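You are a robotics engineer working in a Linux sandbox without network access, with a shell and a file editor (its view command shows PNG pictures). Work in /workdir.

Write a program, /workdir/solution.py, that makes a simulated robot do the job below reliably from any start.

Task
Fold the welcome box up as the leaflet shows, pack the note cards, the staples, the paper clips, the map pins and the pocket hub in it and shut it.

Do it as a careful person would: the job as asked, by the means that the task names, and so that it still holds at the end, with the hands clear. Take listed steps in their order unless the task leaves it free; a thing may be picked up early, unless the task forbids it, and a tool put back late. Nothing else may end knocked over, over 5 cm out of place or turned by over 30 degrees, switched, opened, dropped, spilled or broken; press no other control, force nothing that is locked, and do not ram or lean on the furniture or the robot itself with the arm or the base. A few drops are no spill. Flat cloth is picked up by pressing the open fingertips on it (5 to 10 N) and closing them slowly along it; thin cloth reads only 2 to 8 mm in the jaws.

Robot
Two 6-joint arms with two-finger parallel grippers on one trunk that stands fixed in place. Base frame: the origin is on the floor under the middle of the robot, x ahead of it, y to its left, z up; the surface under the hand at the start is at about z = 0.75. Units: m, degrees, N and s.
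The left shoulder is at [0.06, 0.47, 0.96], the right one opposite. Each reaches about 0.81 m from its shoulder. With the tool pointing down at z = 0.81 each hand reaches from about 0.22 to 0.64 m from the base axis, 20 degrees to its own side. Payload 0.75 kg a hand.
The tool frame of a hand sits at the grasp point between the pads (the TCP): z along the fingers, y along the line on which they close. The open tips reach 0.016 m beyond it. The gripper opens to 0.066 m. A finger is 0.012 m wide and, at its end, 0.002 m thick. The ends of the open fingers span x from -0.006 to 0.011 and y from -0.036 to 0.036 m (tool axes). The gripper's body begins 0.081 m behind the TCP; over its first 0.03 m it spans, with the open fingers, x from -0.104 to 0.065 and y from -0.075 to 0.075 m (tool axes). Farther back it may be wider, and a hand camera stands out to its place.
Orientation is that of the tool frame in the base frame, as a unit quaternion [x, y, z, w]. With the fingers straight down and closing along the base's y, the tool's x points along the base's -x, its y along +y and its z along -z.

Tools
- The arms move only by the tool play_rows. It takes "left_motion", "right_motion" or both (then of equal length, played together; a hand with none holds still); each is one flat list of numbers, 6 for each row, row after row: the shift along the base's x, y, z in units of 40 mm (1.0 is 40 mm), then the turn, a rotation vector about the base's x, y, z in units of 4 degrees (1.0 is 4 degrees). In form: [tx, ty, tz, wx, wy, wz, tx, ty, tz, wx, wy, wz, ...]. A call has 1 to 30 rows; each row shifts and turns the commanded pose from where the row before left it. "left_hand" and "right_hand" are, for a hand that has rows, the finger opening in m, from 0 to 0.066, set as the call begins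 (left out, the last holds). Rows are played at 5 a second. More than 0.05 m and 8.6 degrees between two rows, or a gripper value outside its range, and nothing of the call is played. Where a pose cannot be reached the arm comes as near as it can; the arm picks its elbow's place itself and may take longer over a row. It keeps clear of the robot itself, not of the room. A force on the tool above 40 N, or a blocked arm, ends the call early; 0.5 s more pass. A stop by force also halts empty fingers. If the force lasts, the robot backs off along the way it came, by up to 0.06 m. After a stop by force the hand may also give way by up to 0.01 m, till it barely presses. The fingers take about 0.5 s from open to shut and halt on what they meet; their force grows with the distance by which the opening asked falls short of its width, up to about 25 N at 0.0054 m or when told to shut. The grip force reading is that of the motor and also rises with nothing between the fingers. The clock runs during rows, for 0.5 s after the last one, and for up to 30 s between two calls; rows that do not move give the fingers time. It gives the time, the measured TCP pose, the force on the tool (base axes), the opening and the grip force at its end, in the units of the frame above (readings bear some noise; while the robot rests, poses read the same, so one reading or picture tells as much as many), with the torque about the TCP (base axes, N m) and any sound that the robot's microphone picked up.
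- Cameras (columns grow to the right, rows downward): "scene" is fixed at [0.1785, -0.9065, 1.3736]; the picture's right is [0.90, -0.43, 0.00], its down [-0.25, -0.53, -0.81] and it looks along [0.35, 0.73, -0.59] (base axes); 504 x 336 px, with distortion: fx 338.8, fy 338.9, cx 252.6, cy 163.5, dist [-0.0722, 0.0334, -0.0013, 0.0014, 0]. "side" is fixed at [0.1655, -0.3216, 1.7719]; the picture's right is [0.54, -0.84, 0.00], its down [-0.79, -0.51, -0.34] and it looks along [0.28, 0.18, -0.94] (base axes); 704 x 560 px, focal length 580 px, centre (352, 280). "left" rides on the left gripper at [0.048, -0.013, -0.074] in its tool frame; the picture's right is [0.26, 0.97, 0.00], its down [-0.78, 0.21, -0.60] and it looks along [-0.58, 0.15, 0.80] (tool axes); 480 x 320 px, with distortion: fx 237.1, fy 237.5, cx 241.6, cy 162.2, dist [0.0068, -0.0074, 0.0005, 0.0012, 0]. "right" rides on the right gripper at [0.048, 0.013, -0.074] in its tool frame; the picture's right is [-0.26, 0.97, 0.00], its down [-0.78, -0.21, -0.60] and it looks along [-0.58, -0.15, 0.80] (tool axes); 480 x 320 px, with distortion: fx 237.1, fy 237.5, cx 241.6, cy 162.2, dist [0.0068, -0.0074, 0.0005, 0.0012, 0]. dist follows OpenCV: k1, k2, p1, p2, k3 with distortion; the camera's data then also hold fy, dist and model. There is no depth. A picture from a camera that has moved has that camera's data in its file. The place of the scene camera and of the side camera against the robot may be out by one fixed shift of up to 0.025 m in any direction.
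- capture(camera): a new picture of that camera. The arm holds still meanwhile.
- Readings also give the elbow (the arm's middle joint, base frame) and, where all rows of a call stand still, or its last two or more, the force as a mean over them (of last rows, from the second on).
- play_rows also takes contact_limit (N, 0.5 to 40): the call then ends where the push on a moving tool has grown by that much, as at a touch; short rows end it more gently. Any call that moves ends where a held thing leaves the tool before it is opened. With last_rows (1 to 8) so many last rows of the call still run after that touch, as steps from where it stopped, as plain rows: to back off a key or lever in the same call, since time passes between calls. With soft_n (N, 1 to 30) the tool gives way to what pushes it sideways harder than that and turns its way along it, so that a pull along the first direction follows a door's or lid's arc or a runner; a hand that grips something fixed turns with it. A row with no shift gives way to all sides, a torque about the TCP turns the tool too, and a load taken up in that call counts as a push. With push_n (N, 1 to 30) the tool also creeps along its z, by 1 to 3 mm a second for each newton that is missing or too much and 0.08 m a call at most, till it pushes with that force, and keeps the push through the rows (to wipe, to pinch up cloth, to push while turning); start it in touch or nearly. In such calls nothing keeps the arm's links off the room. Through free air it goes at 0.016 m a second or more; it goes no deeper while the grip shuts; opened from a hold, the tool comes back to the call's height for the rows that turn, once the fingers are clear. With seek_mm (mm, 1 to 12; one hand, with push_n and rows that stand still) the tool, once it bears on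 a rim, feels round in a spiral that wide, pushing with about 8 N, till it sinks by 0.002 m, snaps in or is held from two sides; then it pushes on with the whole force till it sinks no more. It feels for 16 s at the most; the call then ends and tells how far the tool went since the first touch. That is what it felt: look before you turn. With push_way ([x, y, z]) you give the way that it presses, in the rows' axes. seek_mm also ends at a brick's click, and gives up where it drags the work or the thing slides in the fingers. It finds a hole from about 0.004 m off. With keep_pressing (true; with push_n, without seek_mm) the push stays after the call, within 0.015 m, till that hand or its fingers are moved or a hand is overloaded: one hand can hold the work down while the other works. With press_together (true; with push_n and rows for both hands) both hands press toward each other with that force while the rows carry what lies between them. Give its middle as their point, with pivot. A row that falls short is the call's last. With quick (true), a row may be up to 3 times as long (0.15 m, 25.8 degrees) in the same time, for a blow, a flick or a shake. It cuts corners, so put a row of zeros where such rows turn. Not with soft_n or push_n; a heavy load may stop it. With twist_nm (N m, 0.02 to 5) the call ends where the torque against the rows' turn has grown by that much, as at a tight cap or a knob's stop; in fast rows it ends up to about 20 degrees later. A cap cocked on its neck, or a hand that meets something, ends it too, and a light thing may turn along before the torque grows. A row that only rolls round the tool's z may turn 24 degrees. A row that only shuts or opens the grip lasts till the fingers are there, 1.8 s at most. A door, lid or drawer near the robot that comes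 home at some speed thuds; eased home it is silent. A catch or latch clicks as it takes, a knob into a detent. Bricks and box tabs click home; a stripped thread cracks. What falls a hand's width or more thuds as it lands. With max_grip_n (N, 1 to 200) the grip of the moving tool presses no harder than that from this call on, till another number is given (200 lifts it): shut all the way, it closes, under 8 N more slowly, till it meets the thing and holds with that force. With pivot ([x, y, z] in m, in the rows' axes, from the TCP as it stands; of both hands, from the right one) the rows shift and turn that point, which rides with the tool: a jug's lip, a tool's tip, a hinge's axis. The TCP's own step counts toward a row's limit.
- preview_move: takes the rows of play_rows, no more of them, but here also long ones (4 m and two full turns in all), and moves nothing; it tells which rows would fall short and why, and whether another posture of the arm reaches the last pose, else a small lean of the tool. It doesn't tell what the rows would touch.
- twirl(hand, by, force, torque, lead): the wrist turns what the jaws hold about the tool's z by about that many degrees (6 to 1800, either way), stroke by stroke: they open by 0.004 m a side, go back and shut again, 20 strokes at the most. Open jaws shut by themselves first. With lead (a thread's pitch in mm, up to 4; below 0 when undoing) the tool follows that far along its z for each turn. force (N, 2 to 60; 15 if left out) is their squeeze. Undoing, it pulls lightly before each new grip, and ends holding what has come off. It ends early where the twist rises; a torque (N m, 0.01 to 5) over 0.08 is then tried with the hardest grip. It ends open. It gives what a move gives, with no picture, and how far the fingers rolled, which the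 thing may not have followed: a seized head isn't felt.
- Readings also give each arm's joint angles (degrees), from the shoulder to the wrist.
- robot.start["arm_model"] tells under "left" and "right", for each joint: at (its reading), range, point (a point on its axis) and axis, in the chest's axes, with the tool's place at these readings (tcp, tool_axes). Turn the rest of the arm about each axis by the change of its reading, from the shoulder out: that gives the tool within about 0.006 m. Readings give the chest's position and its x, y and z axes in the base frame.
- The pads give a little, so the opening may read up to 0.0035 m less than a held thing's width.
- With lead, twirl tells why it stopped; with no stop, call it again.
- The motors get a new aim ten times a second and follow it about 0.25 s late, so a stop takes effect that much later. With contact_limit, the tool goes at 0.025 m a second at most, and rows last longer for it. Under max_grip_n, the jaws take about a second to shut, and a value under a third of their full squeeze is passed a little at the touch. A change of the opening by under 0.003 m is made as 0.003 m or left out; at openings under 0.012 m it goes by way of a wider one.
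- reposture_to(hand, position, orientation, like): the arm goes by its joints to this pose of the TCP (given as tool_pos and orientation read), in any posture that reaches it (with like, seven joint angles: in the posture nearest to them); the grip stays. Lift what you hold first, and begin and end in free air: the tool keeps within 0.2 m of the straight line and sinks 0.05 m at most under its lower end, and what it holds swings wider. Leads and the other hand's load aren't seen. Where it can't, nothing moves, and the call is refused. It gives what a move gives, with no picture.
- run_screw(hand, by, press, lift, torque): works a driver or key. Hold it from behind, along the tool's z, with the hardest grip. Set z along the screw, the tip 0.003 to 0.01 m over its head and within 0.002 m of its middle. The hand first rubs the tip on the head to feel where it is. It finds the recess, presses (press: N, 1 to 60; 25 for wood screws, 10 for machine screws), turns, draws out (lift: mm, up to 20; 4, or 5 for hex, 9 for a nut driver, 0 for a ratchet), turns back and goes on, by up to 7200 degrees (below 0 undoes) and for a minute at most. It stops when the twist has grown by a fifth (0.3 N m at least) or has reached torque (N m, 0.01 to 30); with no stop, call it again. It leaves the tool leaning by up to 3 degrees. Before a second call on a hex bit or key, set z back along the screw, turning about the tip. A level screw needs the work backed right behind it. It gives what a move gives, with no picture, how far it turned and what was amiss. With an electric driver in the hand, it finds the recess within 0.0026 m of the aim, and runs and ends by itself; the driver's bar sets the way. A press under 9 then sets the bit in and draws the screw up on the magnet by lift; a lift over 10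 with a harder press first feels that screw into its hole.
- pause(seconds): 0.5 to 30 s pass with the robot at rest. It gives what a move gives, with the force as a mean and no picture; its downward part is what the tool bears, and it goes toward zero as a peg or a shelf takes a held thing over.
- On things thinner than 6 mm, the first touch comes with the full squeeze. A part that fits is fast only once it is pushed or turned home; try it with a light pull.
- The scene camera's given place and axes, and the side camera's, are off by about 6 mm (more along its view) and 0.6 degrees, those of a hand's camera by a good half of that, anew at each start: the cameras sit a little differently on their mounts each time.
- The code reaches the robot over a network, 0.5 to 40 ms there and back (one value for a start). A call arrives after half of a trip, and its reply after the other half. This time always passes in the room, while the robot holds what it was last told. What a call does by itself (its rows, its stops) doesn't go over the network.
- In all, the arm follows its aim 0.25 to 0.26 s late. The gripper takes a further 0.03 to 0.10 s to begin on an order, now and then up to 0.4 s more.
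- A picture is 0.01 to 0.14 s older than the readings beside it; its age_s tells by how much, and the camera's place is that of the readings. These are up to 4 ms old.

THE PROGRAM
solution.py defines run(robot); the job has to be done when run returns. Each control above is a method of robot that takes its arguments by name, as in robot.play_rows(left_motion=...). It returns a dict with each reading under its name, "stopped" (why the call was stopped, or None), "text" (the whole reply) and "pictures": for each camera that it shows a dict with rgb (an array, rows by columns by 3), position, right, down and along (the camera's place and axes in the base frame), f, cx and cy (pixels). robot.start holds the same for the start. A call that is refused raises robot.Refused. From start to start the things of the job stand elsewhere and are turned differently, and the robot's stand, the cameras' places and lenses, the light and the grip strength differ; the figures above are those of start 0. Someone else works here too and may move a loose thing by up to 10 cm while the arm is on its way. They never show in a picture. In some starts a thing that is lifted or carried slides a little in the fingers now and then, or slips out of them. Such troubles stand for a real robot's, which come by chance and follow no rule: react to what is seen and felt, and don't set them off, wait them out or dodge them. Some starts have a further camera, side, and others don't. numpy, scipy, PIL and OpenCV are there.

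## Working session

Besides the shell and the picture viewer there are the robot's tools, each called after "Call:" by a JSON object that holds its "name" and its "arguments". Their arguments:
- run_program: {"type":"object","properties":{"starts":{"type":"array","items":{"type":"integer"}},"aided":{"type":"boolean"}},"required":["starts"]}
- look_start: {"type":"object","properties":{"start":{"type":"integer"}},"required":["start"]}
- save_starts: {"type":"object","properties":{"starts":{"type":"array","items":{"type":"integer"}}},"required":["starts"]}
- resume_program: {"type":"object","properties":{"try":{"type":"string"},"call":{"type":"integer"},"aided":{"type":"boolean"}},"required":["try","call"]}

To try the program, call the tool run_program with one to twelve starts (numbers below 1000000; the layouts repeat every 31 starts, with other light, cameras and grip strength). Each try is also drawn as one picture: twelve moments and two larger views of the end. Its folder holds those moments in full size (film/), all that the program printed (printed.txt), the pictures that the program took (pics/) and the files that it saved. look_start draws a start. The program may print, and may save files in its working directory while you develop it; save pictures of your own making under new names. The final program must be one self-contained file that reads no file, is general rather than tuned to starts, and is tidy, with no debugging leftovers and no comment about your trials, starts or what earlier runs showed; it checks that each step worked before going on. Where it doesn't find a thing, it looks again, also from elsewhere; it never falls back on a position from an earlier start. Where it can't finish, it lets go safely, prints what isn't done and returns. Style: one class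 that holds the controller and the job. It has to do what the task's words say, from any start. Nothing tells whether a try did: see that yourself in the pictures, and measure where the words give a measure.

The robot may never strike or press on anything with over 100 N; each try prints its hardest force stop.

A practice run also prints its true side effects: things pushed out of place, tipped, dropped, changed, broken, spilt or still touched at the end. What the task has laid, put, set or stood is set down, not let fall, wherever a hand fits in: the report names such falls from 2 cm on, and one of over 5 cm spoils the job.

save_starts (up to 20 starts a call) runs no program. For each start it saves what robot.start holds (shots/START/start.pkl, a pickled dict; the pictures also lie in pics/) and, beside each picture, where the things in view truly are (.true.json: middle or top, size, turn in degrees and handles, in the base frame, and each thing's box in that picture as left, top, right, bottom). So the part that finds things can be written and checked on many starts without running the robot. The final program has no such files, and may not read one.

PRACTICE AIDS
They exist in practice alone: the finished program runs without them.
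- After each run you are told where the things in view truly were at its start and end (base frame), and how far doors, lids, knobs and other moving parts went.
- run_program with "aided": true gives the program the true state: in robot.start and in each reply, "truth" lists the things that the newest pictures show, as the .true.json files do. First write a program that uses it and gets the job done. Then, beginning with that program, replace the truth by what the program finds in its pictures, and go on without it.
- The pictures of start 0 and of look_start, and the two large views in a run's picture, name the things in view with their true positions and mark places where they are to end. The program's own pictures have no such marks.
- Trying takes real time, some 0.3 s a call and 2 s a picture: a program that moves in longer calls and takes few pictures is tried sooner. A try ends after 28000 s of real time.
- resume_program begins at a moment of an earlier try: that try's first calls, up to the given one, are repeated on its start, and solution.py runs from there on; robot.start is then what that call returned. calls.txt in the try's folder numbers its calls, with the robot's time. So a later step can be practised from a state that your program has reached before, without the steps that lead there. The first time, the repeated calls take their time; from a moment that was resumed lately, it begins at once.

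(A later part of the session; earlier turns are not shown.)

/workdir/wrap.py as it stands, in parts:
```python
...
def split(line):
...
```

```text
truly, at the start (base frame, m): welcome box middle [0.461, -0.253, 0.751], turned 168.0 degrees; note cards middle [0.412, 0.079, 0.763], turned 119.0 degrees; welcome box inside top [0.461, -0.254, 0.753], turned 168.0 degrees; staples middle [0.502, 0.091, 0.762], turned -156.0 degrees; paper clips middle [0.472, 0.15, 0.764], turned -151.0 degrees; map pins middle [0.591, 0.129, 0.764], turned -158.0 degrees; pocket hub middle [0.56, 0.19, 0.762], turned -152.0 degrees; welcome box right front ear middle [0.361, -0.121, 0.751], turned to -0.0 degrees (shut 90.0, open 0.0); welcome box right side middle [0.338, -0.226, 0.751], turned to 0.0 degrees (shut 90.0, open 0.0); welcome box front wall middle [0.484, -0.149, 0.751], turned to -0.0 degrees (shut 90.0, open 0.0); welcome box wall top middle [0.489, -0.122, 0.751], turned to -0.0 degrees (shut 90.0, open 0.0); welcome box inner wall middle [0.495, -0.096, 0.751], turned to -0.0 degrees (shut 90.0, open 0.0); welcome box right back ear middle [0.316, -0.328, 0.751], turned to 0.0 degrees (shut 90.0, open 0.0); welcome box back wall middle [0.438, -0.356, 0.751], turned to -0.0 degrees (shut 90.0, open 0.0)
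truly, at the end (base frame, m): welcome box middle [0.341, -0.126, 0.751], turned -174.0 degrees; note cards middle [0.337, -0.136, 0.762], turned 95.0 degrees; staples middle [0.281, -0.11, 0.761], turned 93.0 degrees; paper clips middle [0.386, -0.096, 0.763], turned -79.0 degrees; map pins middle [0.289, -0.175, 0.763], turned 97.0 degrees; pocket hub middle [0.397, -0.156, 0.761], turned 97.0 degrees; welcome box back wall middle [0.349, -0.208, 0.776], turned to 87.5 degrees (shut 90.0, open 0.0); welcome box right back ear middle [0.275, -0.211, 0.775], turned to 91.1 degrees (shut 90.0, open 0.0); welcome box left back ear middle [0.423, -0.196, 0.776], turned to 90.4 degrees (shut 90.0, open 0.0); welcome box lid middle [0.341, -0.133, 0.799], turned to 92.9 degrees (shut 90.0, open 0.0); welcome box right lid wing middle [0.247, -0.14, 0.781], turned to 98.5 degrees (shut 90.0, open 0.0); welcome box right side middle [0.24, -0.136, 0.776], turned to 91.2 degrees (shut 90.0, open 0.0); welcome box left lid wing middle [0.435, -0.12, 0.781], turned to 98.3 degrees (shut 90.0, open 0.0); welcome box left side middle [0.442, -0.115, 0.776], turned to 89.5 degrees (shut 90.0, open 0.0); goods tray middle [0.5, 0.121, 0.754], turned 116.0 degrees; welcome box wall top middle [0.333, -0.048, 0.799], turned to 91.5 degrees (shut 90.0, open 0.0)
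truly, parts that move: welcome box right front ear turns from 90 (shut) to 0 (open) degrees: -0 at the start, -44.9 to 146.2 on the way, 89.6 at the end; welcome box right side turns from 90 (shut) to 0 (open) degrees: 0 at the start, 0 to 150.7 on the way, 91.2 at the end; welcome box front wall turns from 90 (shut) to 0 (open) degrees: -0 at the start, -2.9 to 90.7 on the way, 89.4 at the end; welcome box wall top turns from 90 (shut) to 0 (open) degrees: -0 at the start, -0.1 to 98.7 on the way, 91.5 at the end; welcome box inner wall turns from 90 (shut) to 0 (open) degrees: -0 at the start, -0.9 to 109.6 on the way, 87.7 at the end; welcome box right back ear turns from 90 (shut) to 0 (open) degrees: 0 at the start, -44.9 to 154.7 on the way, 91.1 at the end; welcome box back wall turns from 90 (shut) to 0 (open) degrees: -0 at the start, -1.4 to 90.6 on the way, 87.5 at the end; welcome box right lid wing turns from 90 (shut) to 0 (open) degrees: 0 at the start, 0 to 166 on the way, 98.5 at the end
Not done: shutting the lid; the box can't be made out.

start 380: the program ran to its end; ended at 2337 s after 1096 calls; force stops 0; side effects: none; picture: runs/138_start380/film.png
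truly, at the start (base frame, m): welcome box middle [0.523, -0.32, 0.751], turned 163.0 degrees; note cards middle [0.388, 0.188, 0.763], turned -4.0 degrees; welcome box inside top [0.522, -0.321, 0.753], turned 163.0 degrees; staples middle [0.35, 0.106, 0.762], turned 81.0 degrees; paper clips middle [0.416, 0.1, 0.764], turned 86.0 degrees; map pins middle [0.334, 0.01, 0.764], turned 79.0 degrees; pocket hub middle [0.402, 0.004, 0.762], turned 85.0 degrees; goods tray middle [0.376, 0.091, 0.754], turned -7.0 degrees; welcome box right front ear middle [0.435, -0.18, 0.751], turned to -0.0 degrees (shut 90.0, open 0.0); welcome box right side middle [0.403, -0.282, 0.751], turned to 0.0 degrees (shut 90.0, open 0.0); welcome box right back ear middle [0.371, -0.383, 0.751], turned to 0.0 degrees (shut 90.0, open 0.0); welcome box front wall middle [0.554, -0.219, 0.751], turned to -0.0 degrees (shut 90.0, open 0.0); welcome box wall top middle [0.562, -0.193, 0.751], turned to -0.0 degrees (shut 90.0, open 0.0); welcome box inner wall middle [0.57, -0.167, 0.751], turned to -0.0 degrees (shut 90.0, open 0.0); welcome box back wall middle [0.491, -0.421, 0.751], turned to -0.0 degrees (shut 90.0, open 0.0); welcome box right lid wing middle [0.35, -0.485, 0.751], turned to 0.0 degrees (shut 90.0, open 0.0)
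truly, at the end (base frame, m): welcome box middle [0.375, -0.211, 0.751], turned -10.0 degrees; note cards middle [0.382, -0.205, 0.762], turned 76.0 degrees; staples middle [0.423, -0.257, 0.761], turned 77.0 degrees; paper clips middle [0.315, -0.23, 0.763], turned -102.0 degrees; map pins middle [0.438, -0.19, 0.763], turned -106.0 degrees; pocket hub middle [0.33, -0.172, 0.761], turned -102.0 degrees; welcome box wall top middle [0.362, -0.289, 0.799], turned to 93.6 degrees (shut 90.0, open 0.0); welcome box lid flap middle [0.364, -0.281, 0.79], turned to 89.6 degrees (shut 90.0, open 0.0); welcome box front wall middle [0.362, -0.292, 0.776], turned to 89.4 degrees (shut 90.0, open 0.0); welcome box inner wall middle [0.363, -0.285, 0.776], turned to 85.5 degrees (shut 90.0, open 0.0); welcome box left front ear middle [0.292, -0.277, 0.775], turned to 89.6 degrees (shut 90.0, open 0.0); welcome box lid middle [0.377, -0.204, 0.805], turned to 89.0 degrees (shut 90.0, open 0.0); welcome box left lid wing middle [0.282, -0.193, 0.787], turned to 94.7 degrees (shut 90.0, open 0.0); welcome box left side middle [0.276, -0.195, 0.776], turned to 91.6 degrees (shut 90.0, open 0.0); welcome box right lid wing middle [0.47, -0.224, 0.787], turned to 96.0 degrees (shut 90.0, open 0.0); welcome box right side middle [0.475, -0.228, 0.776], turned to 91.5 degrees (shut 90.0, open 0.0)
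truly, parts that move: welcome box right front ear turns from 90 (shut) to 0 (open) degrees: -0 at the start, -45.8 to 147 on the way, 89.6 at the end; welcome box right side turns from 90 (shut) to 0 (open) degrees: 0 at the start, 0 to 150.9 on the way, 91.5 at the end; welcome box right back ear turns from 90 (shut) to 0 (open) degrees: 0 at the start, -45.7 to 154.4 on the way, 89.5 at the end; welcome box front wall turns from 90 (shut) to 0 (open) degrees: -0 at the start, -4.9 to 91 on the way, 89.4 at the end; welcome box wall top turns from 90 (shut) to 0 (open) degrees: -0 at the start, -0.1 to 98.7 on the way, 93.6 at the end; welcome box inner wall turns from 90 (shut) to 0 (open) degrees: -0 at the start, -0 to 110.7 on the way, 85.5 at the end; welcome box back wall turns from 90 (shut) to 0 (open) degrees: -0 at the start, -1.2 to 90.6 on the way, 87.1 at the end; welcome box right lid wing turns from 90 (shut) to 0 (open) degrees: 0 at the start, 0 to 163.3 on the way, 96 at the end

start 389: the program ran to its end; ended at 2116 s after 1069 calls; force stops 0; side effects: none; picture: runs/138_start389/film.png
truly, at the start (base frame, m): welcome box middle [0.42, -0.274, 0.751], turned -8.0 degrees; note cards middle [0.579, 0.179, 0.763], turned -97.0 degrees; welcome box inside top [0.42, -0.272, 0.753], turned -8.0 degrees; staples middle [0.499, 0.221, 0.762], turned -12.0 degrees; paper clips middle [0.49, 0.156, 0.764], turned -7.0 degrees; map pins middle [0.404, 0.241, 0.764], turned -14.0 degrees; pocket hub middle [0.395, 0.174, 0.762], turned -8.0 degrees; welcome box left back ear middle [0.31, -0.152, 0.751], turned to 0.0 degrees (shut 90.0, open 0.0); welcome box left lid wing middle [0.334, -0.051, 0.751], turned to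 0.0 degrees (shut 90.0, open 0.0); welcome box back wall middle [0.434, -0.169, 0.751], turned to -0.0 degrees (shut 90.0, open 0.0); welcome box lid middle [0.448, -0.07, 0.751], turned to 0.0 degrees (shut 90.0, open 0.0); welcome box left side middle [0.295, -0.256, 0.751], turned to 0.0 degrees (shut 90.0, open 0.0); welcome box lid flap middle [0.462, 0.025, 0.751], turned to 0.0 degrees (shut 90.0, open 0.0); welcome box right lid wing middle [0.563, -0.083, 0.751], turned to 0.0 degrees (shut 90.0, open 0.0); welcome box right back ear middle [0.558, -0.187, 0.751], turned to 0.0 degrees (shut 90.0, open 0.0); welcome box left front ear middle [0.28, -0.363, 0.751], turned to -0.0 degrees (shut 90.0, open 0.0)
truly, at the end (base frame, m): welcome box middle [0.369, 0.011, 0.751], turned 172.0 degrees; note cards middle [0.367, 0.001, 0.762], turned -98.0 degrees; welcome box inside top [0.369, 0.009, 0.753], turned 172.0 degrees; staples middle [0.317, 0.043, 0.761], turned -99.0 degrees; paper clips middle [0.429, 0.028, 0.763], turned -95.0 degrees; map pins middle [0.308, -0.02, 0.763], turned 82.0 degrees; pocket hub middle [0.419, -0.036, 0.761], turned 82.0 degrees; goods tray middle [0.483, 0.197, 0.754], turned -100.0 degrees; welcome box wall top middle [0.379, 0.089, 0.8], turned to 90.3 degrees (shut 90.0, open 0.0); welcome box right front ear middle [0.308, 0.098, 0.775], turned to 89.6 degrees (shut 90.0, open 0.0); welcome box front wall middle [0.38, 0.092, 0.776], turned to 89.4 degrees (shut 90.0, open 0.0); welcome box inner wall middle [0.379, 0.085, 0.776], turned to 88.9 degrees (shut 90.0, open 0.0); welcome box lid flap middle [0.378, 0.081, 0.779], turned to 86.7 degrees (shut 90.0, open 0.0); welcome box back wall middle [0.358, -0.071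, 0.776], turned to 87.4 degrees (shut 90.0, open 0.0); welcome box left back ear middle [0.432, -0.077, 0.776], turned to 89.4 degrees (shut 90.0, open 0.0); welcome box left front ear middle [0.451, 0.079, 0.776], turned to 89.6 degrees (shut 90.0, open 0.0)
truly, parts that move: welcome box left back ear turns from 90 (shut) to 0 (open) degrees: 0 at the start, -45.1 to 155 on the way, 89.4 at the end; welcome box left lid wing turns from 90 (shut) to 0 (open) degrees: 0 at the start, 0 to 162.1 on the way, 96 at the end; welcome box back wall turns from 90 (shut) to 0 (open) degrees: -0 at the start, -2.4 to 90.6 on the way, 87.4 at the end; welcome box lid turns from 90 (shut) to 0 (open) degrees: 0 at the start, -1.4 to 93 on the way, 93 at the end; welcome box left side turns from 90 (shut) to 0 (open) degrees: 0 at the start, 0 to 150.9 on the way, 89.5 at the end; welcome box lid flap turns from 90 (shut) to 0 (open) degrees: 0 at the start, 0 to 109 on the way, 86.7 at the end; welcome box right lid wing turns from 90 (shut) to 0 (open) degrees: 0 at the start, 0 to 163.3 on the way, 95.4 at the end; welcome box right back ear turns from 90 (shut) to 0 (open) degrees: 0 at the start, -64.3 to 153.9 on the way, 89.5 at the end

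start 402: the program ran to its end; ended at 1935 s after 937 calls; force stops 0; side effects: none; picture: runs/138_start402/film.png
truly, at the start (base frame, m): welcome box middle [0.332, -0.072, 0.751], turned 180.0 degrees; note cards middle [0.534, 0.36, 0.763], turned -50.0 degrees; welcome box inside top [0.332, -0.074, 0.753], turned 180.0 degrees; staples middle [0.448, 0.331, 0.762], turned 35.0 degrees; paper clips middle [0.49, 0.279, 0.764], turned 40.0 degrees; map pins middle [0.368, 0.275, 0.764], turned 33.0 degrees; pocket hub middle [0.411, 0.222, 0.762], turned 39.0 degrees; welcome box front wall middle [0.332, 0.034, 0.751], turned to -0.0 degrees (shut 90.0, open 0.0); welcome box wall top middle [0.332, 0.061, 0.751], turned to -0.0 degrees (shut 90.0, open 0.0); welcome box inner wall middle [0.332, 0.088, 0.751], turned to -0.0 degrees (shut 90.0, open 0.0); welcome box left front ear middle [0.458, 0.035, 0.751], turned to -0.0 degrees (shut 90.0, open 0.0); welcome box left side middle [0.458, -0.072, 0.751], turned to 0.0 degrees (shut 90.0, open 0.0); welcome box right front ear middle [0.206, 0.036, 0.751], turned to -0.0 degrees (shut 90.0, open 0.0); goods tray middle [0.455, 0.301, 0.754], turned -53.0 degrees; welcome box right side middle [0.206, -0.072, 0.751], turned to 0.0 degrees (shut 90.0, open 0.0); welcome box back wall middle [0.332, -0.178, 0.751], turned to -0.0 degrees (shut 90.0, open 0.0)
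truly, at the end (base frame, m): welcome box middle [0.404, 0.005, 0.751], turned -173.0 degrees; note cards middle [0.403, -0.007, 0.762], turned -84.0 degrees; staples middle [0.343, 0.037, 0.761], turned -83.0 degrees; paper clips middle [0.458, 0.038, 0.763], turned 99.0 degrees; map pins middle [0.355, -0.046, 0.763], turned -81.0 degrees; pocket hub middle [0.463, -0.026, 0.761], turned 97.0 degrees; goods tray middle [0.455, 0.301, 0.754], turned -53.0 degrees; welcome box wall top middle [0.394, 0.083, 0.799], turned to 91.5 degrees (shut 90.0, open 0.0); welcome box right back ear middle [0.341, -0.082, 0.775], turned to 89.5 degrees (shut 90.0, open 0.0); welcome box front wall middle [0.394, 0.086, 0.776], turned to 89.4 degrees (shut 90.0, open 0.0); welcome box lid flap middle [0.395, 0.075, 0.79], turned to 89.6 degrees (shut 90.0, open 0.0); welcome box inner wall middle [0.395, 0.079, 0.776], turned to 87.6 degrees (shut 90.0, open 0.0); welcome box right front ear middle [0.323, 0.074, 0.775], turned to 89.6 degrees (shut 90.0, open 0.0); welcome box back wall middle [0.415, -0.077, 0.776], turned to 87.1 degrees (shut 90.0, open 0.0); welcome box left front ear middle [0.465, 0.092, 0.775], turned to 89.6 degrees (shut 90.0, open 0.0); welcome box left back ear middle [0.488, -0.063, 0.775], turned to 89.5 degrees (shut 90.0, open 0.0)
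truly, parts that move: welcome box front wall turns from 90 (shut) to 0 (open) degrees: -0 at the start, -2.2 to 90.9 on the way, 89.4 at the end; welcome box wall top turns from 90 (shut) to 0 (open) degrees: -0 at the start, -0.1 to 98.9 on the way, 91.5 at the end; welcome box inner wall turns from 90 (shut) to 0 (open) degrees: -0 at the start, -1.1 to 109.7 on the way, 87.6 at the end; welcome box left front ear turns from 90 (shut) to 0 (open) degrees: -0 at the start, -62.3 to 147 on the way, 89.6 at the end; welcome box left side turns from 90 (shut) to 0 (open) degrees: 0 at the start, 0 to 154.9 on the way, 91.5 at the end; welcome box right front ear turns from 90 (shut) to 0 (open) degrees: -0 at the start, -67.8 to 148.2 on the way, 89.6 at the end; welcome box right side turns from 90 (shut) to 0 (open) degrees: 0 at the start, 0 to 156.9 on the way, 91.3 at the end; welcome box back wall turns from 90 (shut) to 0 (open) degrees: -0 at the start, -3.1 to 90.6 on the way, 87.1 at the end

start 394: the program ran to its end; ended at 2241 s after 1051 calls; force stops 0; side effects: none; picture: runs/138_start394/film.png
truly, at the start (base frame, m): welcome box middle [0.484, -0.188, 0.751], turned 180.0 degrees; note cards middle [0.609, 0.23, 0.763], turned -52.0 degrees; welcome box inside top [0.484, -0.19, 0.753], turned 180.0 degrees; staples middle [0.522, 0.203, 0.762], turned 33.0 degrees; paper clips middle [0.562, 0.15, 0.764], turned 38.0 degrees; map pins middle [0.441, 0.15, 0.764], turned 31.0 degrees; pocket hub middle [0.482, 0.096, 0.762], turned 37.0 degrees; welcome box right front ear middle [0.359, -0.08, 0.751], turned to -0.0 degrees (shut 90.0, open 0.0); welcome box right side middle [0.359, -0.188, 0.751], turned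 to 0.0 degrees (shut 90.0, open 0.0); welcome box front wall middle [0.485, -0.083, 0.751], turned to -0.0 degrees (shut 90.0, open 0.0); welcome box wall top middle [0.485, -0.055, 0.751], turned to -0.0 degrees (shut 90.0, open 0.0); welcome box inner wall middle [0.485, -0.028, 0.751], turned to -0.0 degrees (shut 90.0, open 0.0); goods tray middle [0.529, 0.173, 0.754], turned -55.0 degrees; welcome box right back ear middle [0.358, -0.293, 0.751], turned to 0.0 degrees (shut 90.0, open 0.0); welcome box back wall middle [0.484, -0.294, 0.751], turned to -0.0 degrees (shut 90.0, open 0.0); welcome box left front ear middle [0.611, -0.082, 0.751], turned to -0.0 degrees (shut 90.0, open 0.0)
truly, at the end (base frame, m): welcome box middle [0.413, -0.087, 0.751], turned -172.0 degrees; note cards middle [0.414, -0.101, 0.762], turned -83.0 degrees; welcome box inside top [0.413, -0.088, 0.753], turned -172.0 degrees; staples middle [0.353, -0.065, 0.761], turned -83.0 degrees; paper clips middle [0.465, -0.05, 0.763], turned 97.0 degrees; map pins middle [0.368, -0.138, 0.763], turned -81.0 degrees; pocket hub middle [0.476, -0.121, 0.761], turned -81.0 degrees; welcome box right back ear middle [0.35, -0.175, 0.775], turned to 89.5 degrees (shut 90.0, open 0.0); welcome box back wall middle [0.424, -0.169, 0.776], turned to 87.4 degrees (shut 90.0, open 0.0); welcome box right lid wing middle [0.319, -0.104, 0.78], turned to 96.9 degrees (shut 90.0, open 0.0); welcome box left back ear middle [0.497, -0.154, 0.775], turned to 89.5 degrees (shut 90.0, open 0.0); welcome box right side middle [0.313, -0.101, 0.776], turned to 91.6 degrees (shut 90.0, open 0.0); welcome box lid middle [0.414, -0.094, 0.799], turned to 93.1 degrees (shut 90.0, open 0.0); goods tray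 middle [0.53, 0.172, 0.754], turned -55.0 degrees; welcome box left lid wing middle [0.508, -0.078, 0.78], turned to 95.7 degrees (shut 90.0, open 0.0); welcome box left side middle [0.513, -0.073, 0.776], turned to 91.5 degrees (shut 90.0, open 0.0)
truly, parts that move: welcome box right front ear turns from 90 (shut) to 0 (open) degrees: -0 at the start, -44.6 to 147.5 on the way, 89.6 at the end; welcome box right side turns from 90 (shut) to 0 (open) degrees: 0 at the start, 0 to 150.7 on the way, 91.6 at the end; welcome box front wall turns from 90 (shut) to 0 (open) degrees: -0 at the start, -4.9 to 90.8 on the way, 89.4 at the end; welcome box wall top turns from 90 (shut) to 0 (open) degrees: -0 at the start, -0.2 to 98.5 on the way, 90.4 at the end; welcome box inner wall turns from 90 (shut) to 0 (open) degrees: -0 at the start, -0.8 to 110.4 on the way, 88.8 at the end; welcome box right back ear turns from 90 (shut) to 0 (open) degrees: 0 at the start, -44.5 to 155 on the way, 89.5 at the end; welcome box back wall turns from 90 (shut) to 0 (open) degrees: -0 at the start, -0.9 to 90.6 on the way, 87.4 at the end; welcome box left front ear turns from 90 (shut) to 0 (open) degrees: -0 at the start, -52.2 to 147.3 on the way, 89.6 at the end
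Not done: shutting the lid; the box can't be made out.

start 397: the program ran to its end; ended at 1946 s after 945 calls; force stops 0; side effects: none; picture: runs/138_start397/film.png
truly, at the start (base frame, m): welcome box middle [0.4, -0.269, 0.751], turned -165.0 degrees; note cards middle [0.551, 0.028, 0.763], turned -113.0 degrees; welcome box inside top [0.401, -0.271, 0.753], turned -165.0 degrees; staples middle [0.487, 0.091, 0.762], turned -28.0 degrees; paper clips middle [0.459, 0.031, 0.764], turned -23.0 degrees; map pins middle [0.401, 0.138, 0.764], turned -30.0 degrees; pocket hub middle [0.373, 0.076, 0.762], turned -24.0 degrees; welcome box front wall middle [0.374, -0.167, 0.751], turned to -0.0 degrees (shut 90.0, open 0.0); welcome box wall top middle [0.367, -0.141, 0.751], turned to -0.0 degrees (shut 90.0, open 0.0); welcome box inner wall middle [0.36, -0.115, 0.751], turned to -0.0 degrees (shut 90.0, open 0.0); welcome box left front ear middle [0.495, -0.134, 0.751], turned to -0.0 degrees (shut 90.0, open 0.0); welcome box left side middle [0.522, -0.238, 0.751], turned to 0.0 degrees (shut 90.0, open 0.0); welcome box right front ear middle [0.252, -0.197, 0.751], turned to -0.0 degrees (shut 90.0, open 0.0); welcome box right side middle [0.279, -0.301, 0.751], turned to 0.0 degrees (shut 90.0, open 0.0); welcome box back wall middle [0.427, -0.372, 0.751], turned to -0.0 degrees (shut 90.0, open 0.0); welcome box left back ear middle [0.548, -0.34, 0.751], turned to 0.0 degrees (shut 90.0, open 0.0)
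truly, at the end (base frame, m): welcome box middle [0.325, -0.105, 0.751], turned -179.0 degrees; note cards middle [0.325, -0.113, 0.762], turned -89.0 degrees; welcome box inside top [0.325, -0.107, 0.753], turned -179.0 degrees; staples middle [0.265, -0.083, 0.761], turned -90.0 degrees; paper clips middle [0.378, -0.079, 0.763], turned -88.0 degrees; map pins middle [0.271, -0.15, 0.763], turned -89.0 degrees; pocket hub middle [0.383, -0.143, 0.761], turned -88.0 degrees; welcome box back wall middle [0.326, -0.188, 0.776], turned to 87.5 degrees (shut 90.0, open 0.0); welcome box right back ear middle [0.252, -0.185, 0.775], turned to 89.5 degrees (shut 90.0, open 0.0); welcome box left back ear middle [0.4, -0.182, 0.775], turned to 89.5 degrees (shut 90.0, open 0.0); welcome box lid middle [0.325, -0.112, 0.798], turned to 93.9 degrees (shut 90.0, open 0.0); welcome box right lid wing middle [0.23, -0.111, 0.779], turned to 97.6 degrees (shut 90.0, open 0.0); welcome box left lid wing middle [0.42, -0.107, 0.779], turned to 96.6 degrees (shut 90.0, open 0.0); welcome box right side middle [0.224, -0.107, 0.776], turned to 91.4 degrees (shut 90.0, open 0.0); welcome box left side middle [0.426, -0.103, 0.776], turned to 91.6 degrees (shut 90.0, open 0.0); goods tray middle [0.467, 0.092, 0.754], turned -109.0 degrees
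truly, parts that move: welcome box front wall turns from 90 (shut) to 0 (open) degrees: -0 at the start, -3 to 90.8 on the way, 89.4 at the end; welcome box wall top turns from 90 (shut) to 0 (open) degrees: -0 at the start, -0.1 to 98.9 on the way, 93.1 at the end; welcome box inner wall turns from 90 (shut) to 0 (open) degrees: -0 at the start, -0.9 to 109.3 on the way, 86 at the end; welcome box left front ear turns from 90 (shut) to 0 (open) degrees: -0 at the start, -68.9 to 146.6 on the way, 89.6 at the end; welcome box left side turns from 90 (shut) to 0 (open) degrees: 0 at the start, 0 to 157.4 on the way, 91.6 at the end; welcome box right front ear turns from 90 (shut) to 0 (open) degrees: -0 at the start, -57.3 to 147.1 on the way, 89.6 at the end; welcome box right side turns from 90 (shut) to 0 (open) degrees: 0 at the start, 0 to 154.2 on the way, 91.4 at the end; welcome box back wall turns from 90 (shut) to 0 (open) degrees: -0 at the start, -1.1 to 90.6 on the way, 87.5 at the end

start 372: the program ran to its end; ended at 2013 s after 988 calls; force stops 0; side effects: none; picture: runs/138_start372/film.png
truly, at the start (base frame, m): welcome box middle [0.347, -0.19, 0.751], turned 152.0 degrees; note cards middle [0.362, 0.132, 0.763], turned 91.0 degrees; welcome box inside top [0.346, -0.191, 0.753], turned 152.0 degrees; staples middle [0.447, 0.101, 0.762], turned 176.0 degrees; paper clips middle [0.447, 0.167, 0.764], turned -179.0 degrees; map pins middle [0.544, 0.094, 0.764], turned 174.0 degrees; pocket hub middle [0.544, 0.162, 0.762], turned -180.0 degrees; welcome box right side middle [0.236, -0.131, 0.751], turned to 0.0 degrees (shut 90.0, open 0.0); welcome box right front ear middle [0.286, -0.036, 0.751], turned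 to -0.0 degrees (shut 90.0, open 0.0); welcome box front wall middle [0.396, -0.096, 0.751], turned to -0.0 degrees (shut 90.0, open 0.0); welcome box wall top middle [0.409, -0.072, 0.751], turned to -0.0 degrees (shut 90.0, open 0.0); welcome box inner wall middle [0.422, -0.048, 0.751], turned to -0.0 degrees (shut 90.0, open 0.0); welcome box right back ear middle [0.187, -0.224, 0.751], turned to 0.0 degrees (shut 90.0, open 0.0); goods tray middle [0.46, 0.128, 0.754], turned 88.0 degrees; welcome box back wall middle [0.297, -0.283, 0.751], turned to -0.0 degrees (shut 90.0, open 0.0); welcome box left side middle [0.458, -0.249, 0.751], turned to 0.0 degrees (shut 90.0, open 0.0)
truly, at the end (base frame, m): welcome box middle [0.328, -0.051, 0.751], turned -180.0 degrees; note cards middle [0.328, -0.063, 0.762], turned 89.0 degrees; welcome box inside top [0.328, -0.053, 0.753], turned -180.0 degrees; staples middle [0.273, -0.023, 0.761], turned -91.0 degrees; paper clips middle [0.38, -0.025, 0.763], turned 90.0 degrees; map pins middle [0.273, -0.088, 0.763], turned 89.0 degrees; pocket hub middle [0.383, -0.09, 0.761], turned 90.0 degrees; welcome box back wall middle [0.328, -0.134, 0.776], turned to 87.6 degrees (shut 90.0, open 0.0); welcome box left back ear middle [0.402, -0.129, 0.775], turned to 91.2 degrees (shut 90.0, open 0.0); welcome box right back ear middle [0.254, -0.129, 0.775], turned to 90.9 degrees (shut 90.0, open 0.0); goods tray middle [0.46, 0.133, 0.754], turned 87.0 degrees; box leaflet middle [0.717, -0.398, 0.883], turned -94.0 degrees; welcome box lid middle [0.328, -0.058, 0.798], turned to 93.6 degrees (shut 90.0, open 0.0); welcome box left lid wing middle [0.423, -0.056, 0.78], turned to 96.6 degrees (shut 90.0, open 0.0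); welcome box right lid wing middle [0.233, -0.056, 0.78], turned to 96.5 degrees (shut 90.0, open 0.0); welcome box wall top middle [0.328, 0.027, 0.799], turned to 92.8 degrees (shut 90.0, open 0.0)
truly, parts that move: welcome box right side turns from 90 (shut) to 0 (open) degrees: 0 at the start, 0 to 157.1 on the way, 91.6 at the end; welcome box right front ear turns from 90 (shut) to 0 (open) degrees: -0 at the start, -68.5 to 147.4 on the way, 89.6 at the end; welcome box front wall turns from 90 (shut) to 0 (open) degrees: -0 at the start, -6.2 to 90.7 on the way, 89.4 at the end; welcome box wall top turns from 90 (shut) to 0 (open) degrees: -0 at the start, -0.1 to 98.6 on the way, 92.8 at the end; welcome box inner wall turns from 90 (shut) to 0 (open) degrees: -0 at the start, -1 to 109.6 on the way, 86.4 at the end; welcome box right back ear turns from 90 (shut) to 0 (open) degrees: 0 at the start, -68.4 to 153.3 on the way, 90.9 at the end; welcome box back wall turns from 90 (shut) to 0 (open) degrees: -0 at the start, -1.1 to 90.6 on the way, 87.6 at the end; welcome box left side turns from 90 (shut) to 0 (open) degrees: 0 at the start, 0 to 155.1 on the way, 91.4 at the end

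start 385: the program ran to its end; ended at 1944 s after 941 calls; force stops 0; side effects: none; picture: runs/138_start385/film.png
truly, at the start (base frame, m): welcome box middle [0.406, -0.247, 0.751], turned -177.0 degrees; note cards middle [0.486, 0.177, 0.763], turned 30.0 degrees; welcome box inside top [0.407, -0.249, 0.753], turned -177.0 degrees; staples middle [0.5, 0.088, 0.762], turned 115.0 degrees; paper clips middle [0.558, 0.12, 0.764], turned 120.0 degrees; map pins middle [0.54, 0.0, 0.764], turned 113.0 degrees; pocket hub middle [0.6, 0.032, 0.762], turned 119.0 degrees; goods tray middle [0.53, 0.09, 0.754], turned 27.0 degrees; welcome box right front ear middle [0.275, -0.147, 0.751], turned to -0.0 degrees (shut 90.0, open 0.0); welcome box front wall middle [0.401, -0.141, 0.751], turned to -0.0 degrees (shut 90.0, open 0.0); welcome box wall top middle [0.399, -0.114, 0.751], turned to -0.0 degrees (shut 90.0, open 0.0); welcome box inner wall middle [0.398, -0.087, 0.751], turned to -0.0 degrees (shut 90.0, open 0.0); welcome box right side middle [0.281, -0.254, 0.751], turned to 0.0 degrees (shut 90.0, open 0.0); welcome box left front ear middle [0.526, -0.133, 0.751], turned to -0.0 degrees (shut 90.0, open 0.0); welcome box right back ear middle [0.287, -0.359, 0.751], turned to 0.0 degrees (shut 90.0, open 0.0); welcome box back wall middle [0.412, -0.353, 0.751], turned to -0.0 degrees (shut 90.0, open 0.0)
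truly, at the end (base frame, m): welcome box middle [0.338, -0.086, 0.751], turned -175.0 degrees; note cards middle [0.335, -0.095, 0.762], turned -86.0 degrees; welcome box inside top [0.338, -0.087, 0.753], turned -175.0 degrees; staples middle [0.281, -0.065, 0.761], turned 92.0 degrees; paper clips middle [0.388, -0.052, 0.763], turned 94.0 degrees; map pins middle [0.289, -0.133, 0.763], turned 96.0 degrees; pocket hub middle [0.397, -0.115, 0.761], turned 96.0 degrees; welcome box back wall middle [0.345, -0.168, 0.776], turned to 87.6 degrees (shut 90.0, open 0.0); welcome box right back ear middle [0.272, -0.17, 0.775], turned to 89.5 degrees (shut 90.0, open 0.0); welcome box left back ear middle [0.419, -0.157, 0.775], turned to 89.5 degrees (shut 90.0, open 0.0); welcome box lid middle [0.339, -0.093, 0.796], turned to 94.9 degrees (shut 90.0, open 0.0); welcome box right lid wing middle [0.245, -0.098, 0.778], turned to 98.9 degrees (shut 90.0, open 0.0); welcome box right side middle [0.238, -0.094, 0.776], turned to 91.6 degrees (shut 90.0, open 0.0); box leaflet middle [0.704, -0.434, 0.883], turned -104.0 degrees; welcome box left lid wing middle [0.433, -0.082, 0.778], turned to 96.6 degrees (shut 90.0, open 0.0); welcome box left side middle [0.439, -0.077, 0.776], turned to 91.5 degrees (shut 90.0, open 0.0)
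truly, parts that move: welcome box right front ear turns from 90 (shut) to 0 (open) degrees: -0 at the start, -68.8 to 147.1 on the way, 89.6 at the end; welcome box front wall turns from 90 (shut) to 0 (open) degrees: -0 at the start, -3.4 to 90.8 on the way, 89.4 at the end; welcome box wall top turns from 90 (shut) to 0 (open) degrees: -0 at the start, -0.1 to 98.7 on the way, 89 at the end; welcome box inner wall turns from 90 (shut) to 0 (open) degrees: -0 at the start, -0.8 to 108.9 on the way, 90.2 at the end; welcome box right side turns from 90 (shut) to 0 (open) degrees: 0 at the start, 0 to 157.4 on the way, 91.6 at the end; welcome box left front ear turns from 90 (shut) to 0 (open) degrees: -0 at the start, -76.4 to 148 on the way, 89.6 at the end; welcome box right back ear turns from 90 (shut) to 0 (open) degrees: 0 at the start, -68.8 to 153.6 on the way, 89.5 at the end; welcome box back wall turns from 90 (shut) to 0 (open) degrees: -0 at the start, -0.9 to 90.6 on the way, 87.6 at the end

start 401: the program ran to its end; ended at 1920 s after 935 calls; force stops 0; side effects: none; picture: runs/138_start401/film.png
truly, at the start (base frame, m): welcome box middle [0.407, -0.18, 0.751], turned 160.0 degrees; note cards middle [0.367, 0.118, 0.763], turned 119.0 degrees; welcome box inside top [0.406, -0.181, 0.753], turned 160.0 degrees; staples middle [0.456, 0.13, 0.762], turned -156.0 degrees; paper clips middle [0.426, 0.189, 0.764], turned -151.0 degrees; map pins middle [0.545, 0.169, 0.764], turned -158.0 degrees; pocket hub middle [0.514, 0.229, 0.762], turned -152.0 degrees; welcome box right front ear middle [0.326, -0.036, 0.751], turned to -0.0 degrees (shut 90.0, open 0.0); welcome box right side middle [0.289, -0.137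, 0.751], turned to 0.0 degrees (shut 90.0, open 0.0); welcome box front wall middle [0.443, -0.08, 0.751], turned to -0.0 degrees (shut 90.0, open 0.0); welcome box wall top middle [0.452, -0.055, 0.751], turned to -0.0 degrees (shut 90.0, open 0.0); goods tray middle [0.455, 0.161, 0.754], turned 116.0 degrees; welcome box inner wall middle [0.462, -0.029, 0.751], turned to -0.0 degrees (shut 90.0, open 0.0); welcome box right back ear middle [0.253, -0.235, 0.751], turned to 0.0 degrees (shut 90.0, open 0.0); welcome box back wall middle [0.37, -0.279, 0.751], turned to -0.0 degrees (shut 90.0, open 0.0); welcome box left front ear middle [0.561, -0.122, 0.751], turned to -0.0 degrees (shut 90.0, open 0.0)
truly, at the end (base frame, m): welcome box middle [0.349, -0.081, 0.751], turned -175.0 degrees; note cards middle [0.349, -0.093, 0.762], turned 94.0 degrees; welcome box inside top [0.349, -0.083, 0.753], turned -175.0 degrees; paper clips middle [0.398, -0.043, 0.763], turned -86.0 degrees; map pins middle [0.298, -0.126, 0.763], turned 95.0 degrees; pocket hub middle [0.408, -0.114, 0.761], turned 95.0 degrees; welcome box back wall middle [0.356, -0.163, 0.776], turned to 87.6 degrees (shut 90.0, open 0.0); welcome box left back ear middle [0.43, -0.153, 0.776], turned to 89.4 degrees (shut 90.0, open 0.0); goods tray middle [0.458, 0.161, 0.754], turned 116.0 degrees; welcome box lid middle [0.349, -0.088, 0.796], turned to 94.9 degrees (shut 90.0, open 0.0); box leaflet middle [0.696, -0.403, 0.883], turned -90.0 degrees; welcome box right lid wing middle [0.254, -0.094, 0.778], turned to 95.3 degrees (shut 90.0, open 0.0); welcome box right side middle [0.248, -0.09, 0.776], turned to 91.6 degrees (shut 90.0, open 0.0); welcome box left lid wing middle [0.444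, -0.078, 0.778], turned to 95.8 degrees (shut 90.0, open 0.0); welcome box left side middle [0.45, -0.072, 0.776], turned to 89.8 degrees (shut 90.0, open 0.0)
truly, parts that move: welcome box right front ear turns from 90 (shut) to 0 (open) degrees: -0 at the start, -44.6 to 148.7 on the way, 89.6 at the end; welcome box right side turns from 90 (shut) to 0 (open) degrees: 0 at the start, 0 to 150.3 on the way, 91.6 at the end; welcome box front wall turns from 90 (shut) to 0 (open) degrees: -0 at the start, -3.3 to 90.8 on the way, 89.4 at the end; welcome box wall top turns from 90 (shut) to 0 (open) degrees: -0 at the start, -0.1 to 98.6 on the way, 90.7 at the end; welcome box inner wall turns from 90 (shut) to 0 (open) degrees: -0 at the start, -0.7 to 109.6 on the way, 88.5 at the end; welcome box right back ear turns from 90 (shut) to 0 (open) degrees: 0 at the start, -44.5 to 154.9 on the way, 89.5 at the end; welcome box back wall turns from 90 (shut) to 0 (open) degrees: -0 at the start, -1.1 to 90.6 on the way, 87.6 at the end; welcome box left front ear turns from 90 (shut) to 0 (open) degrees: -0 at the start, -64.5 to 146.7 on the way, 89.6 at the end
```

```bash
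cd /workdir; grep -l . runs/138*/printed.txt; for s in 374 394 380 402; do echo $s; grep -n "pause" runs/138_start$s/calls.txt | tail -1; tail -42 runs/138_start$s/calls.txt | awk '{printf "%s:%s:%s ", $1,$2,substr($4,1,2)}'; echo; ls runs/138_start$s/pics | grep png | tail -8 | tr '\n' ' '; echo; done; grep -n "def peer" -A34 p/3see.py; grep -n "def look(" -A40 p/3see.py
```

```text
runs/138_start374/printed.txt
runs/138_start394/printed.txt
374
992:992 2112.2 s pause
991:2105.7:pl 992:2112.2:pa 993:2114.4:pl 994:2115.3:pl 995:2116.7:pl 996:2118.3:pl 997:2119.5:pl 998:2120.8:pl 999:2122.6:pl 1000:2123.8:pl 1001:2127.2:pl 1002:2127.2:ca 1003:2135.4:pl 1004:2135.5:ca 1005:2144.6:pl 1006:2144.6:ca 1007:2154.3:pl 1008:2157.3:pl 1009:2157.3:ca 1010:2165.1:pl 1011:2165.1:ca 1012:2170.0:pl 1013:2170.1:ca 1014:2177.9:pl 1015:2178.0:ca 1016:2185.9:pl 1017:2185.9:ca 1018:2192.5:pl 1019:2192.5:ca 1020:2201.1:pl 1021:2201.2:ca 1022:2206.0:pl 1023:2206.1:ca 1024:2214.4:pl 1025:2214.4:ca 1026:2222.8:pl 1027:2222.8:ca 1028:2229.8:pl 1029:2229.8:ca 1030:2236.1:pl 1031:2236.2:ca 1032:2243.6:pl 
959_left.png 961_left.png 963_left.png 974_left.png 976_left.png 986_right.png 988_right.png 991_left.png 
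394
1010:1010 2107.7 s pause
1010:2107.7:pa 1011:2109.8:pl 1012:2110.7:pl 1013:2112.1:pl 1014:2113.6:pl 1015:2114.7:pl 1016:2115.9:pl 1017:2117.4:pl 1018:2118.5:pl 1019:2121.7:pl 1020:2121.7:ca 1021:2130.0:pl 1022:2130.1:ca 1023:2141.8:pl 1024:2142.5:pl 1025:2145.4:pl 1026:2145.5:ca 1027:2152.2:pl 1028:2152.2:ca 1029:2160.1:pl 1030:2160.2:ca 1031:2164.8:pl 1032:2164.9:ca 1033:2173.3:pl 1034:2173.3:ca 1035:2182.0:pl 1036:2182.0:ca 1037:2189.0:pl 1038:2189.1:ca 1039:2196.8:pl 1040:2196.8:ca 1041:2201.6:pl 1042:2201.6:ca 1043:2209.4:pl 1044:2209.5:ca 1045:2218.0:pl 1046:2218.1:ca 1047:2225.3:pl 1048:2225.4:ca 1049:2231.9:pl 1050:2232.0:ca 1051:2240.5:pl 
958_left.png 960_left.png 965_left.png 976_left.png 978_left.png 980_left.png 990_right.png 993_right.png 
380
1084:1084 2312.6 s pause
1055:2269.8:pl 1056:2271.5:pl 1057:2272.7:pl 1058:2273.6:pl 1059:2274.5:pl 1060:2275.3:pl 1061:2276.0:pl 1062:2276.9:pl 1063:2282.7:pl 1064:2285.0:pl 1065:2287.3:pl 1066:2288.4:pl 1067:2289.4:pl 1068:2290.3:pl 1069:2291.3:pl 1070:2292.2:pl 1071:2293.2:pl 1072:2294.2:pl 1073:2295.1:pl 1074:2295.8:pl 1075:2296.8:pl 1076:2297.5:pl 1077:2298.4:pl 1078:2299.6:pl 1079:2300.5:pl 1080:2301.8:pl 1081:2302.5:pl 1082:2304.6:pl 1083:2306.1:pl 1084:2312.6:pa 1085:2314.8:pl 1086:2315.9:pl 1087:2317.4:pl 1088:2318.3:pl 1089:2319.2:pl 1090:2322.0:pl 1091:2326.7:pl 1092:2326.7:ca 1093:2330.3:pl 1094:2330.3:ca 1095:2334.8:pl 1096:2336.9:pl 
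947_right.png 967_right.png 969_left.png 987_right.png 989_right.png 991_left.png 993_left.png 996_right.png 
402
925:925 1910.7 s pause
896:1867.5:pl 897:1868.4:pl 898:1870.9:pl 899:1871.8:pl 900:1872.5:pl 901:1873.2:pl 902:1874.1:pl 903:1880.7:pl 904:1882.2:pl 905:1884.5:pl 906:1886.8:pl 907:1887.9:pl 908:1888.8:pl 909:1889.5:pl 910:1890.4:pl 911:1891.2:pl 912:1892.1:pl 913:1892.8:pl 914:1893.7:pl 915:1894.4:pl 916:1895.3:pl 917:1896.0:pl 918:1897.0:pl 919:1898.1:pl 920:1899.0:pl 921:1900.3:pl 922:1901.2:pl 923:1902.7:pl 924:1904.2:pl 925:1910.7:pa 926:1912.8:pl 927:1913.7:pl 928:1915.2:pl 929:1916.2:pl 930:1917.0:pl 931:1919.8:pl 932:1922.2:pl 933:1922.2:ca 934:1925.6:pl 935:1925.6:ca 936:1930.0:pl 937:1934.7:pl 
897_left.png 944_left.png 946_right.png 948_left.png 950_right.png 952_right.png 996_left.png 998_right.png 
33:    def peer(self, hand, target, distance, above, tried=(), wanted=()):
34-        """A picture of a point and the wanted ones, from as nearly above another as is easy, unlike the tried views."""
35-        def cost(q):
36-            arm, tool = self.arm[hand], forward(hand, q)
37-            hidden = np.isnan(sample(arm.view.hidden, project(arm.view, np.array([target, *wanted]), tool @ arm.view.seat)))
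38-            return norm(q - arm.q) + 8 * norm((tool @ SIGHT)[:2, 3] - above[:2]) + 6 * hidden.mean()
39-
40-        options = [q for q in self.viewpoints(hand, target, (distance, distance + 0.06)) if all(norm(q - view.q) > 0.8 for view in tried)]
41-        if not options:
42-            raise Trouble(f"the {hand} hand gets no new view")
43-        self.travel(hand, forward(hand, min(options, key=cost)), opening=WIDE, max_grip_n=200)
44-        return self.snap(hand)
45-
46-    def survey(self):
47-        """Finds the blank, and learns from pictures of it how far the joints and the hands' cameras are off."""
48-        for camera in (camera for camera in ("scene", "side", "right", "left") if camera in self.robot.start["pictures"]):
49-            with suppress(Trouble):
50-                self.find_blank(camera)
51-                views = [view for hand in SHOULDER for view in self.circle_blank(hand)]
52-                if self.calibrate(views):
53-                    break
54-        else:
55-            raise Trouble("the blank isn't to be found")
56-        scene = self.snap("scene")
57-        rough = search_box(scene, [self.place], self.angle, 0.06, 0.004)[0]
58-        scene.pose = self.place @ inverse(rough) @ scene.pose
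59-        scene.pose = fit_box(scene, self.place, self.angle, doubts_of(0.01, 0.5, 0, 0)).camera
60-        self.map_table(views + [scene])
61-        with suppress(Trouble):
62-            self.map_table(views + [scene, self.peer(nearer_hand(self.tray), self.tray[:3, 3], 0.36, self.tray[:3, 3])])
63-
64-    def find_blank(self, camera):
65-        """Finds the blank roughly: in a fixed camera, or with a hand high over its half of the table."""
66-        for step, hand in product((self.sync, self.park), SHOULDER):
67-            step(hand)
213:    def look(self, hand, *names, states=({},)):
214-        """Finds the box again, its state and how the named panels stand; in doubt, from a second side too."""
215-        frames = panel_frames(self.place, self.angle)
216-        target = np.mean([apply(frames[name], np.mean(PANELS[name].extent, 0)) for name in ("floor", *names[:1])], 0)
217-        above = apply(self.crease(names[0], 0, True), (0.04 if "ear" in names[0] else 0.17, 0, 0)) if names else target
218-        view = self.sight(hand, target, above, names, states)
219-        self.place = view.place
220-        if view.vague or names and face_on(view, view.angles, names[0]):
221-            toward = partial(bearing, view, view.angles, names[0])
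222-            eyes = [(hand, (forward(hand, q) @ SIGHT)[:3, 3]) for hand in SHOULDER for q in self.viewpoints(hand, target, (0.3, 0.36))]
223-            hand, eye = min(eyes, key=lambda eye: toward(eye[1]) @ toward())
224-            with suppress(Trouble):
225-                slanted = self.sight(hand, target, eye, names, states, view)
226-                view.angles |= {name: slanted.angles[name] for name in names}
227-        self.angle = view.angles
228-        return view
```

```bash
cd /workdir; python3 - <<'E'
import cv2,numpy as np,glob
rows=[]
for s,ns in((374,(1002,1004)),(394,(1020,1022)),(380,(1092,1094)),(402,(933,935))):
    ims=[]
    for n in ns:
        f=glob.glob(f'runs/138_start{s}/pics/{n}_*.png')[0]; im=cv2.imread(f); cv2.putText(im,f.split('_start')[1],(5,15),0,.5,(0,0,255)); ims.append(im)
    rows.append(np.vstack(ims))
cv2.imwrite('v/a.png',np.hstack(rows))
E
```

```text
Traceback (most recent call last):
  File "<stdin>", line 6, in <module>
IndexError: list index out of range
```

View /workdir/v/a.png

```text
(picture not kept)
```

```bash
cd /workdir; for s in 374 394 380 402; do ls runs/138_start$s/pics | grep png | sort -n | tail -16 | tr '\n' ' '; echo; done; python3 - <<'E'
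import cv2,numpy as np,glob,os
rows=[]
for s,k in((374,15),(394,15),(380,2),(402,2)):
    fs=sorted(glob.glob(f'runs/138_start{s}/pics/*.png'),key=lambda f:int(os.path.basename(f).split('_')[0]))[-k:][:2]
    ims=[]
    for f in fs:
        im=cv2.imread(f); cv2.putText(im,f.split('_start')[1],(5,15),0,.5,(0,0,255)); ims.append(im)
    rows.append(np.vstack(ims))
cv2.imwrite('v/a.png',np.hstack(rows))
E
```

```text
1016_right.png 1066_right.png 1068_right.png 1070_right.png 1073_right.png 1075_right.png 1077_right.png 1079_right.png 1081_right.png 1083_right.png 1085_right.png 1087_right.png 1090_right.png 1092_right.png 1094_right.png 1096_right.png 
1034_right.png 1084_right.png 1086_right.png 1090_right.png 1092_right.png 1094_right.png 1096_right.png 1098_right.png 1100_right.png 1102_right.png 1104_right.png 1106_right.png 1109_right.png 1111_right.png 1113_right.png 1115_right.png 
1025_right.png 1027_left.png 1030_left.png 1043_right.png 1054_right.png 1056_right.png 1058_left.png 1063_left.png 1074_left.png 1076_left.png 1079_right.png 1091_right.png 1100_right.png 1110_right.png 1157_left.png 1159_right.png 
850_left.png 852_left.png 863_left.png 865_left.png 868_left.png 881_left.png 883_left.png 886_left.png 897_left.png 944_left.png 946_right.png 948_left.png 950_right.png 952_right.png 996_left.png 998_right.png 
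```

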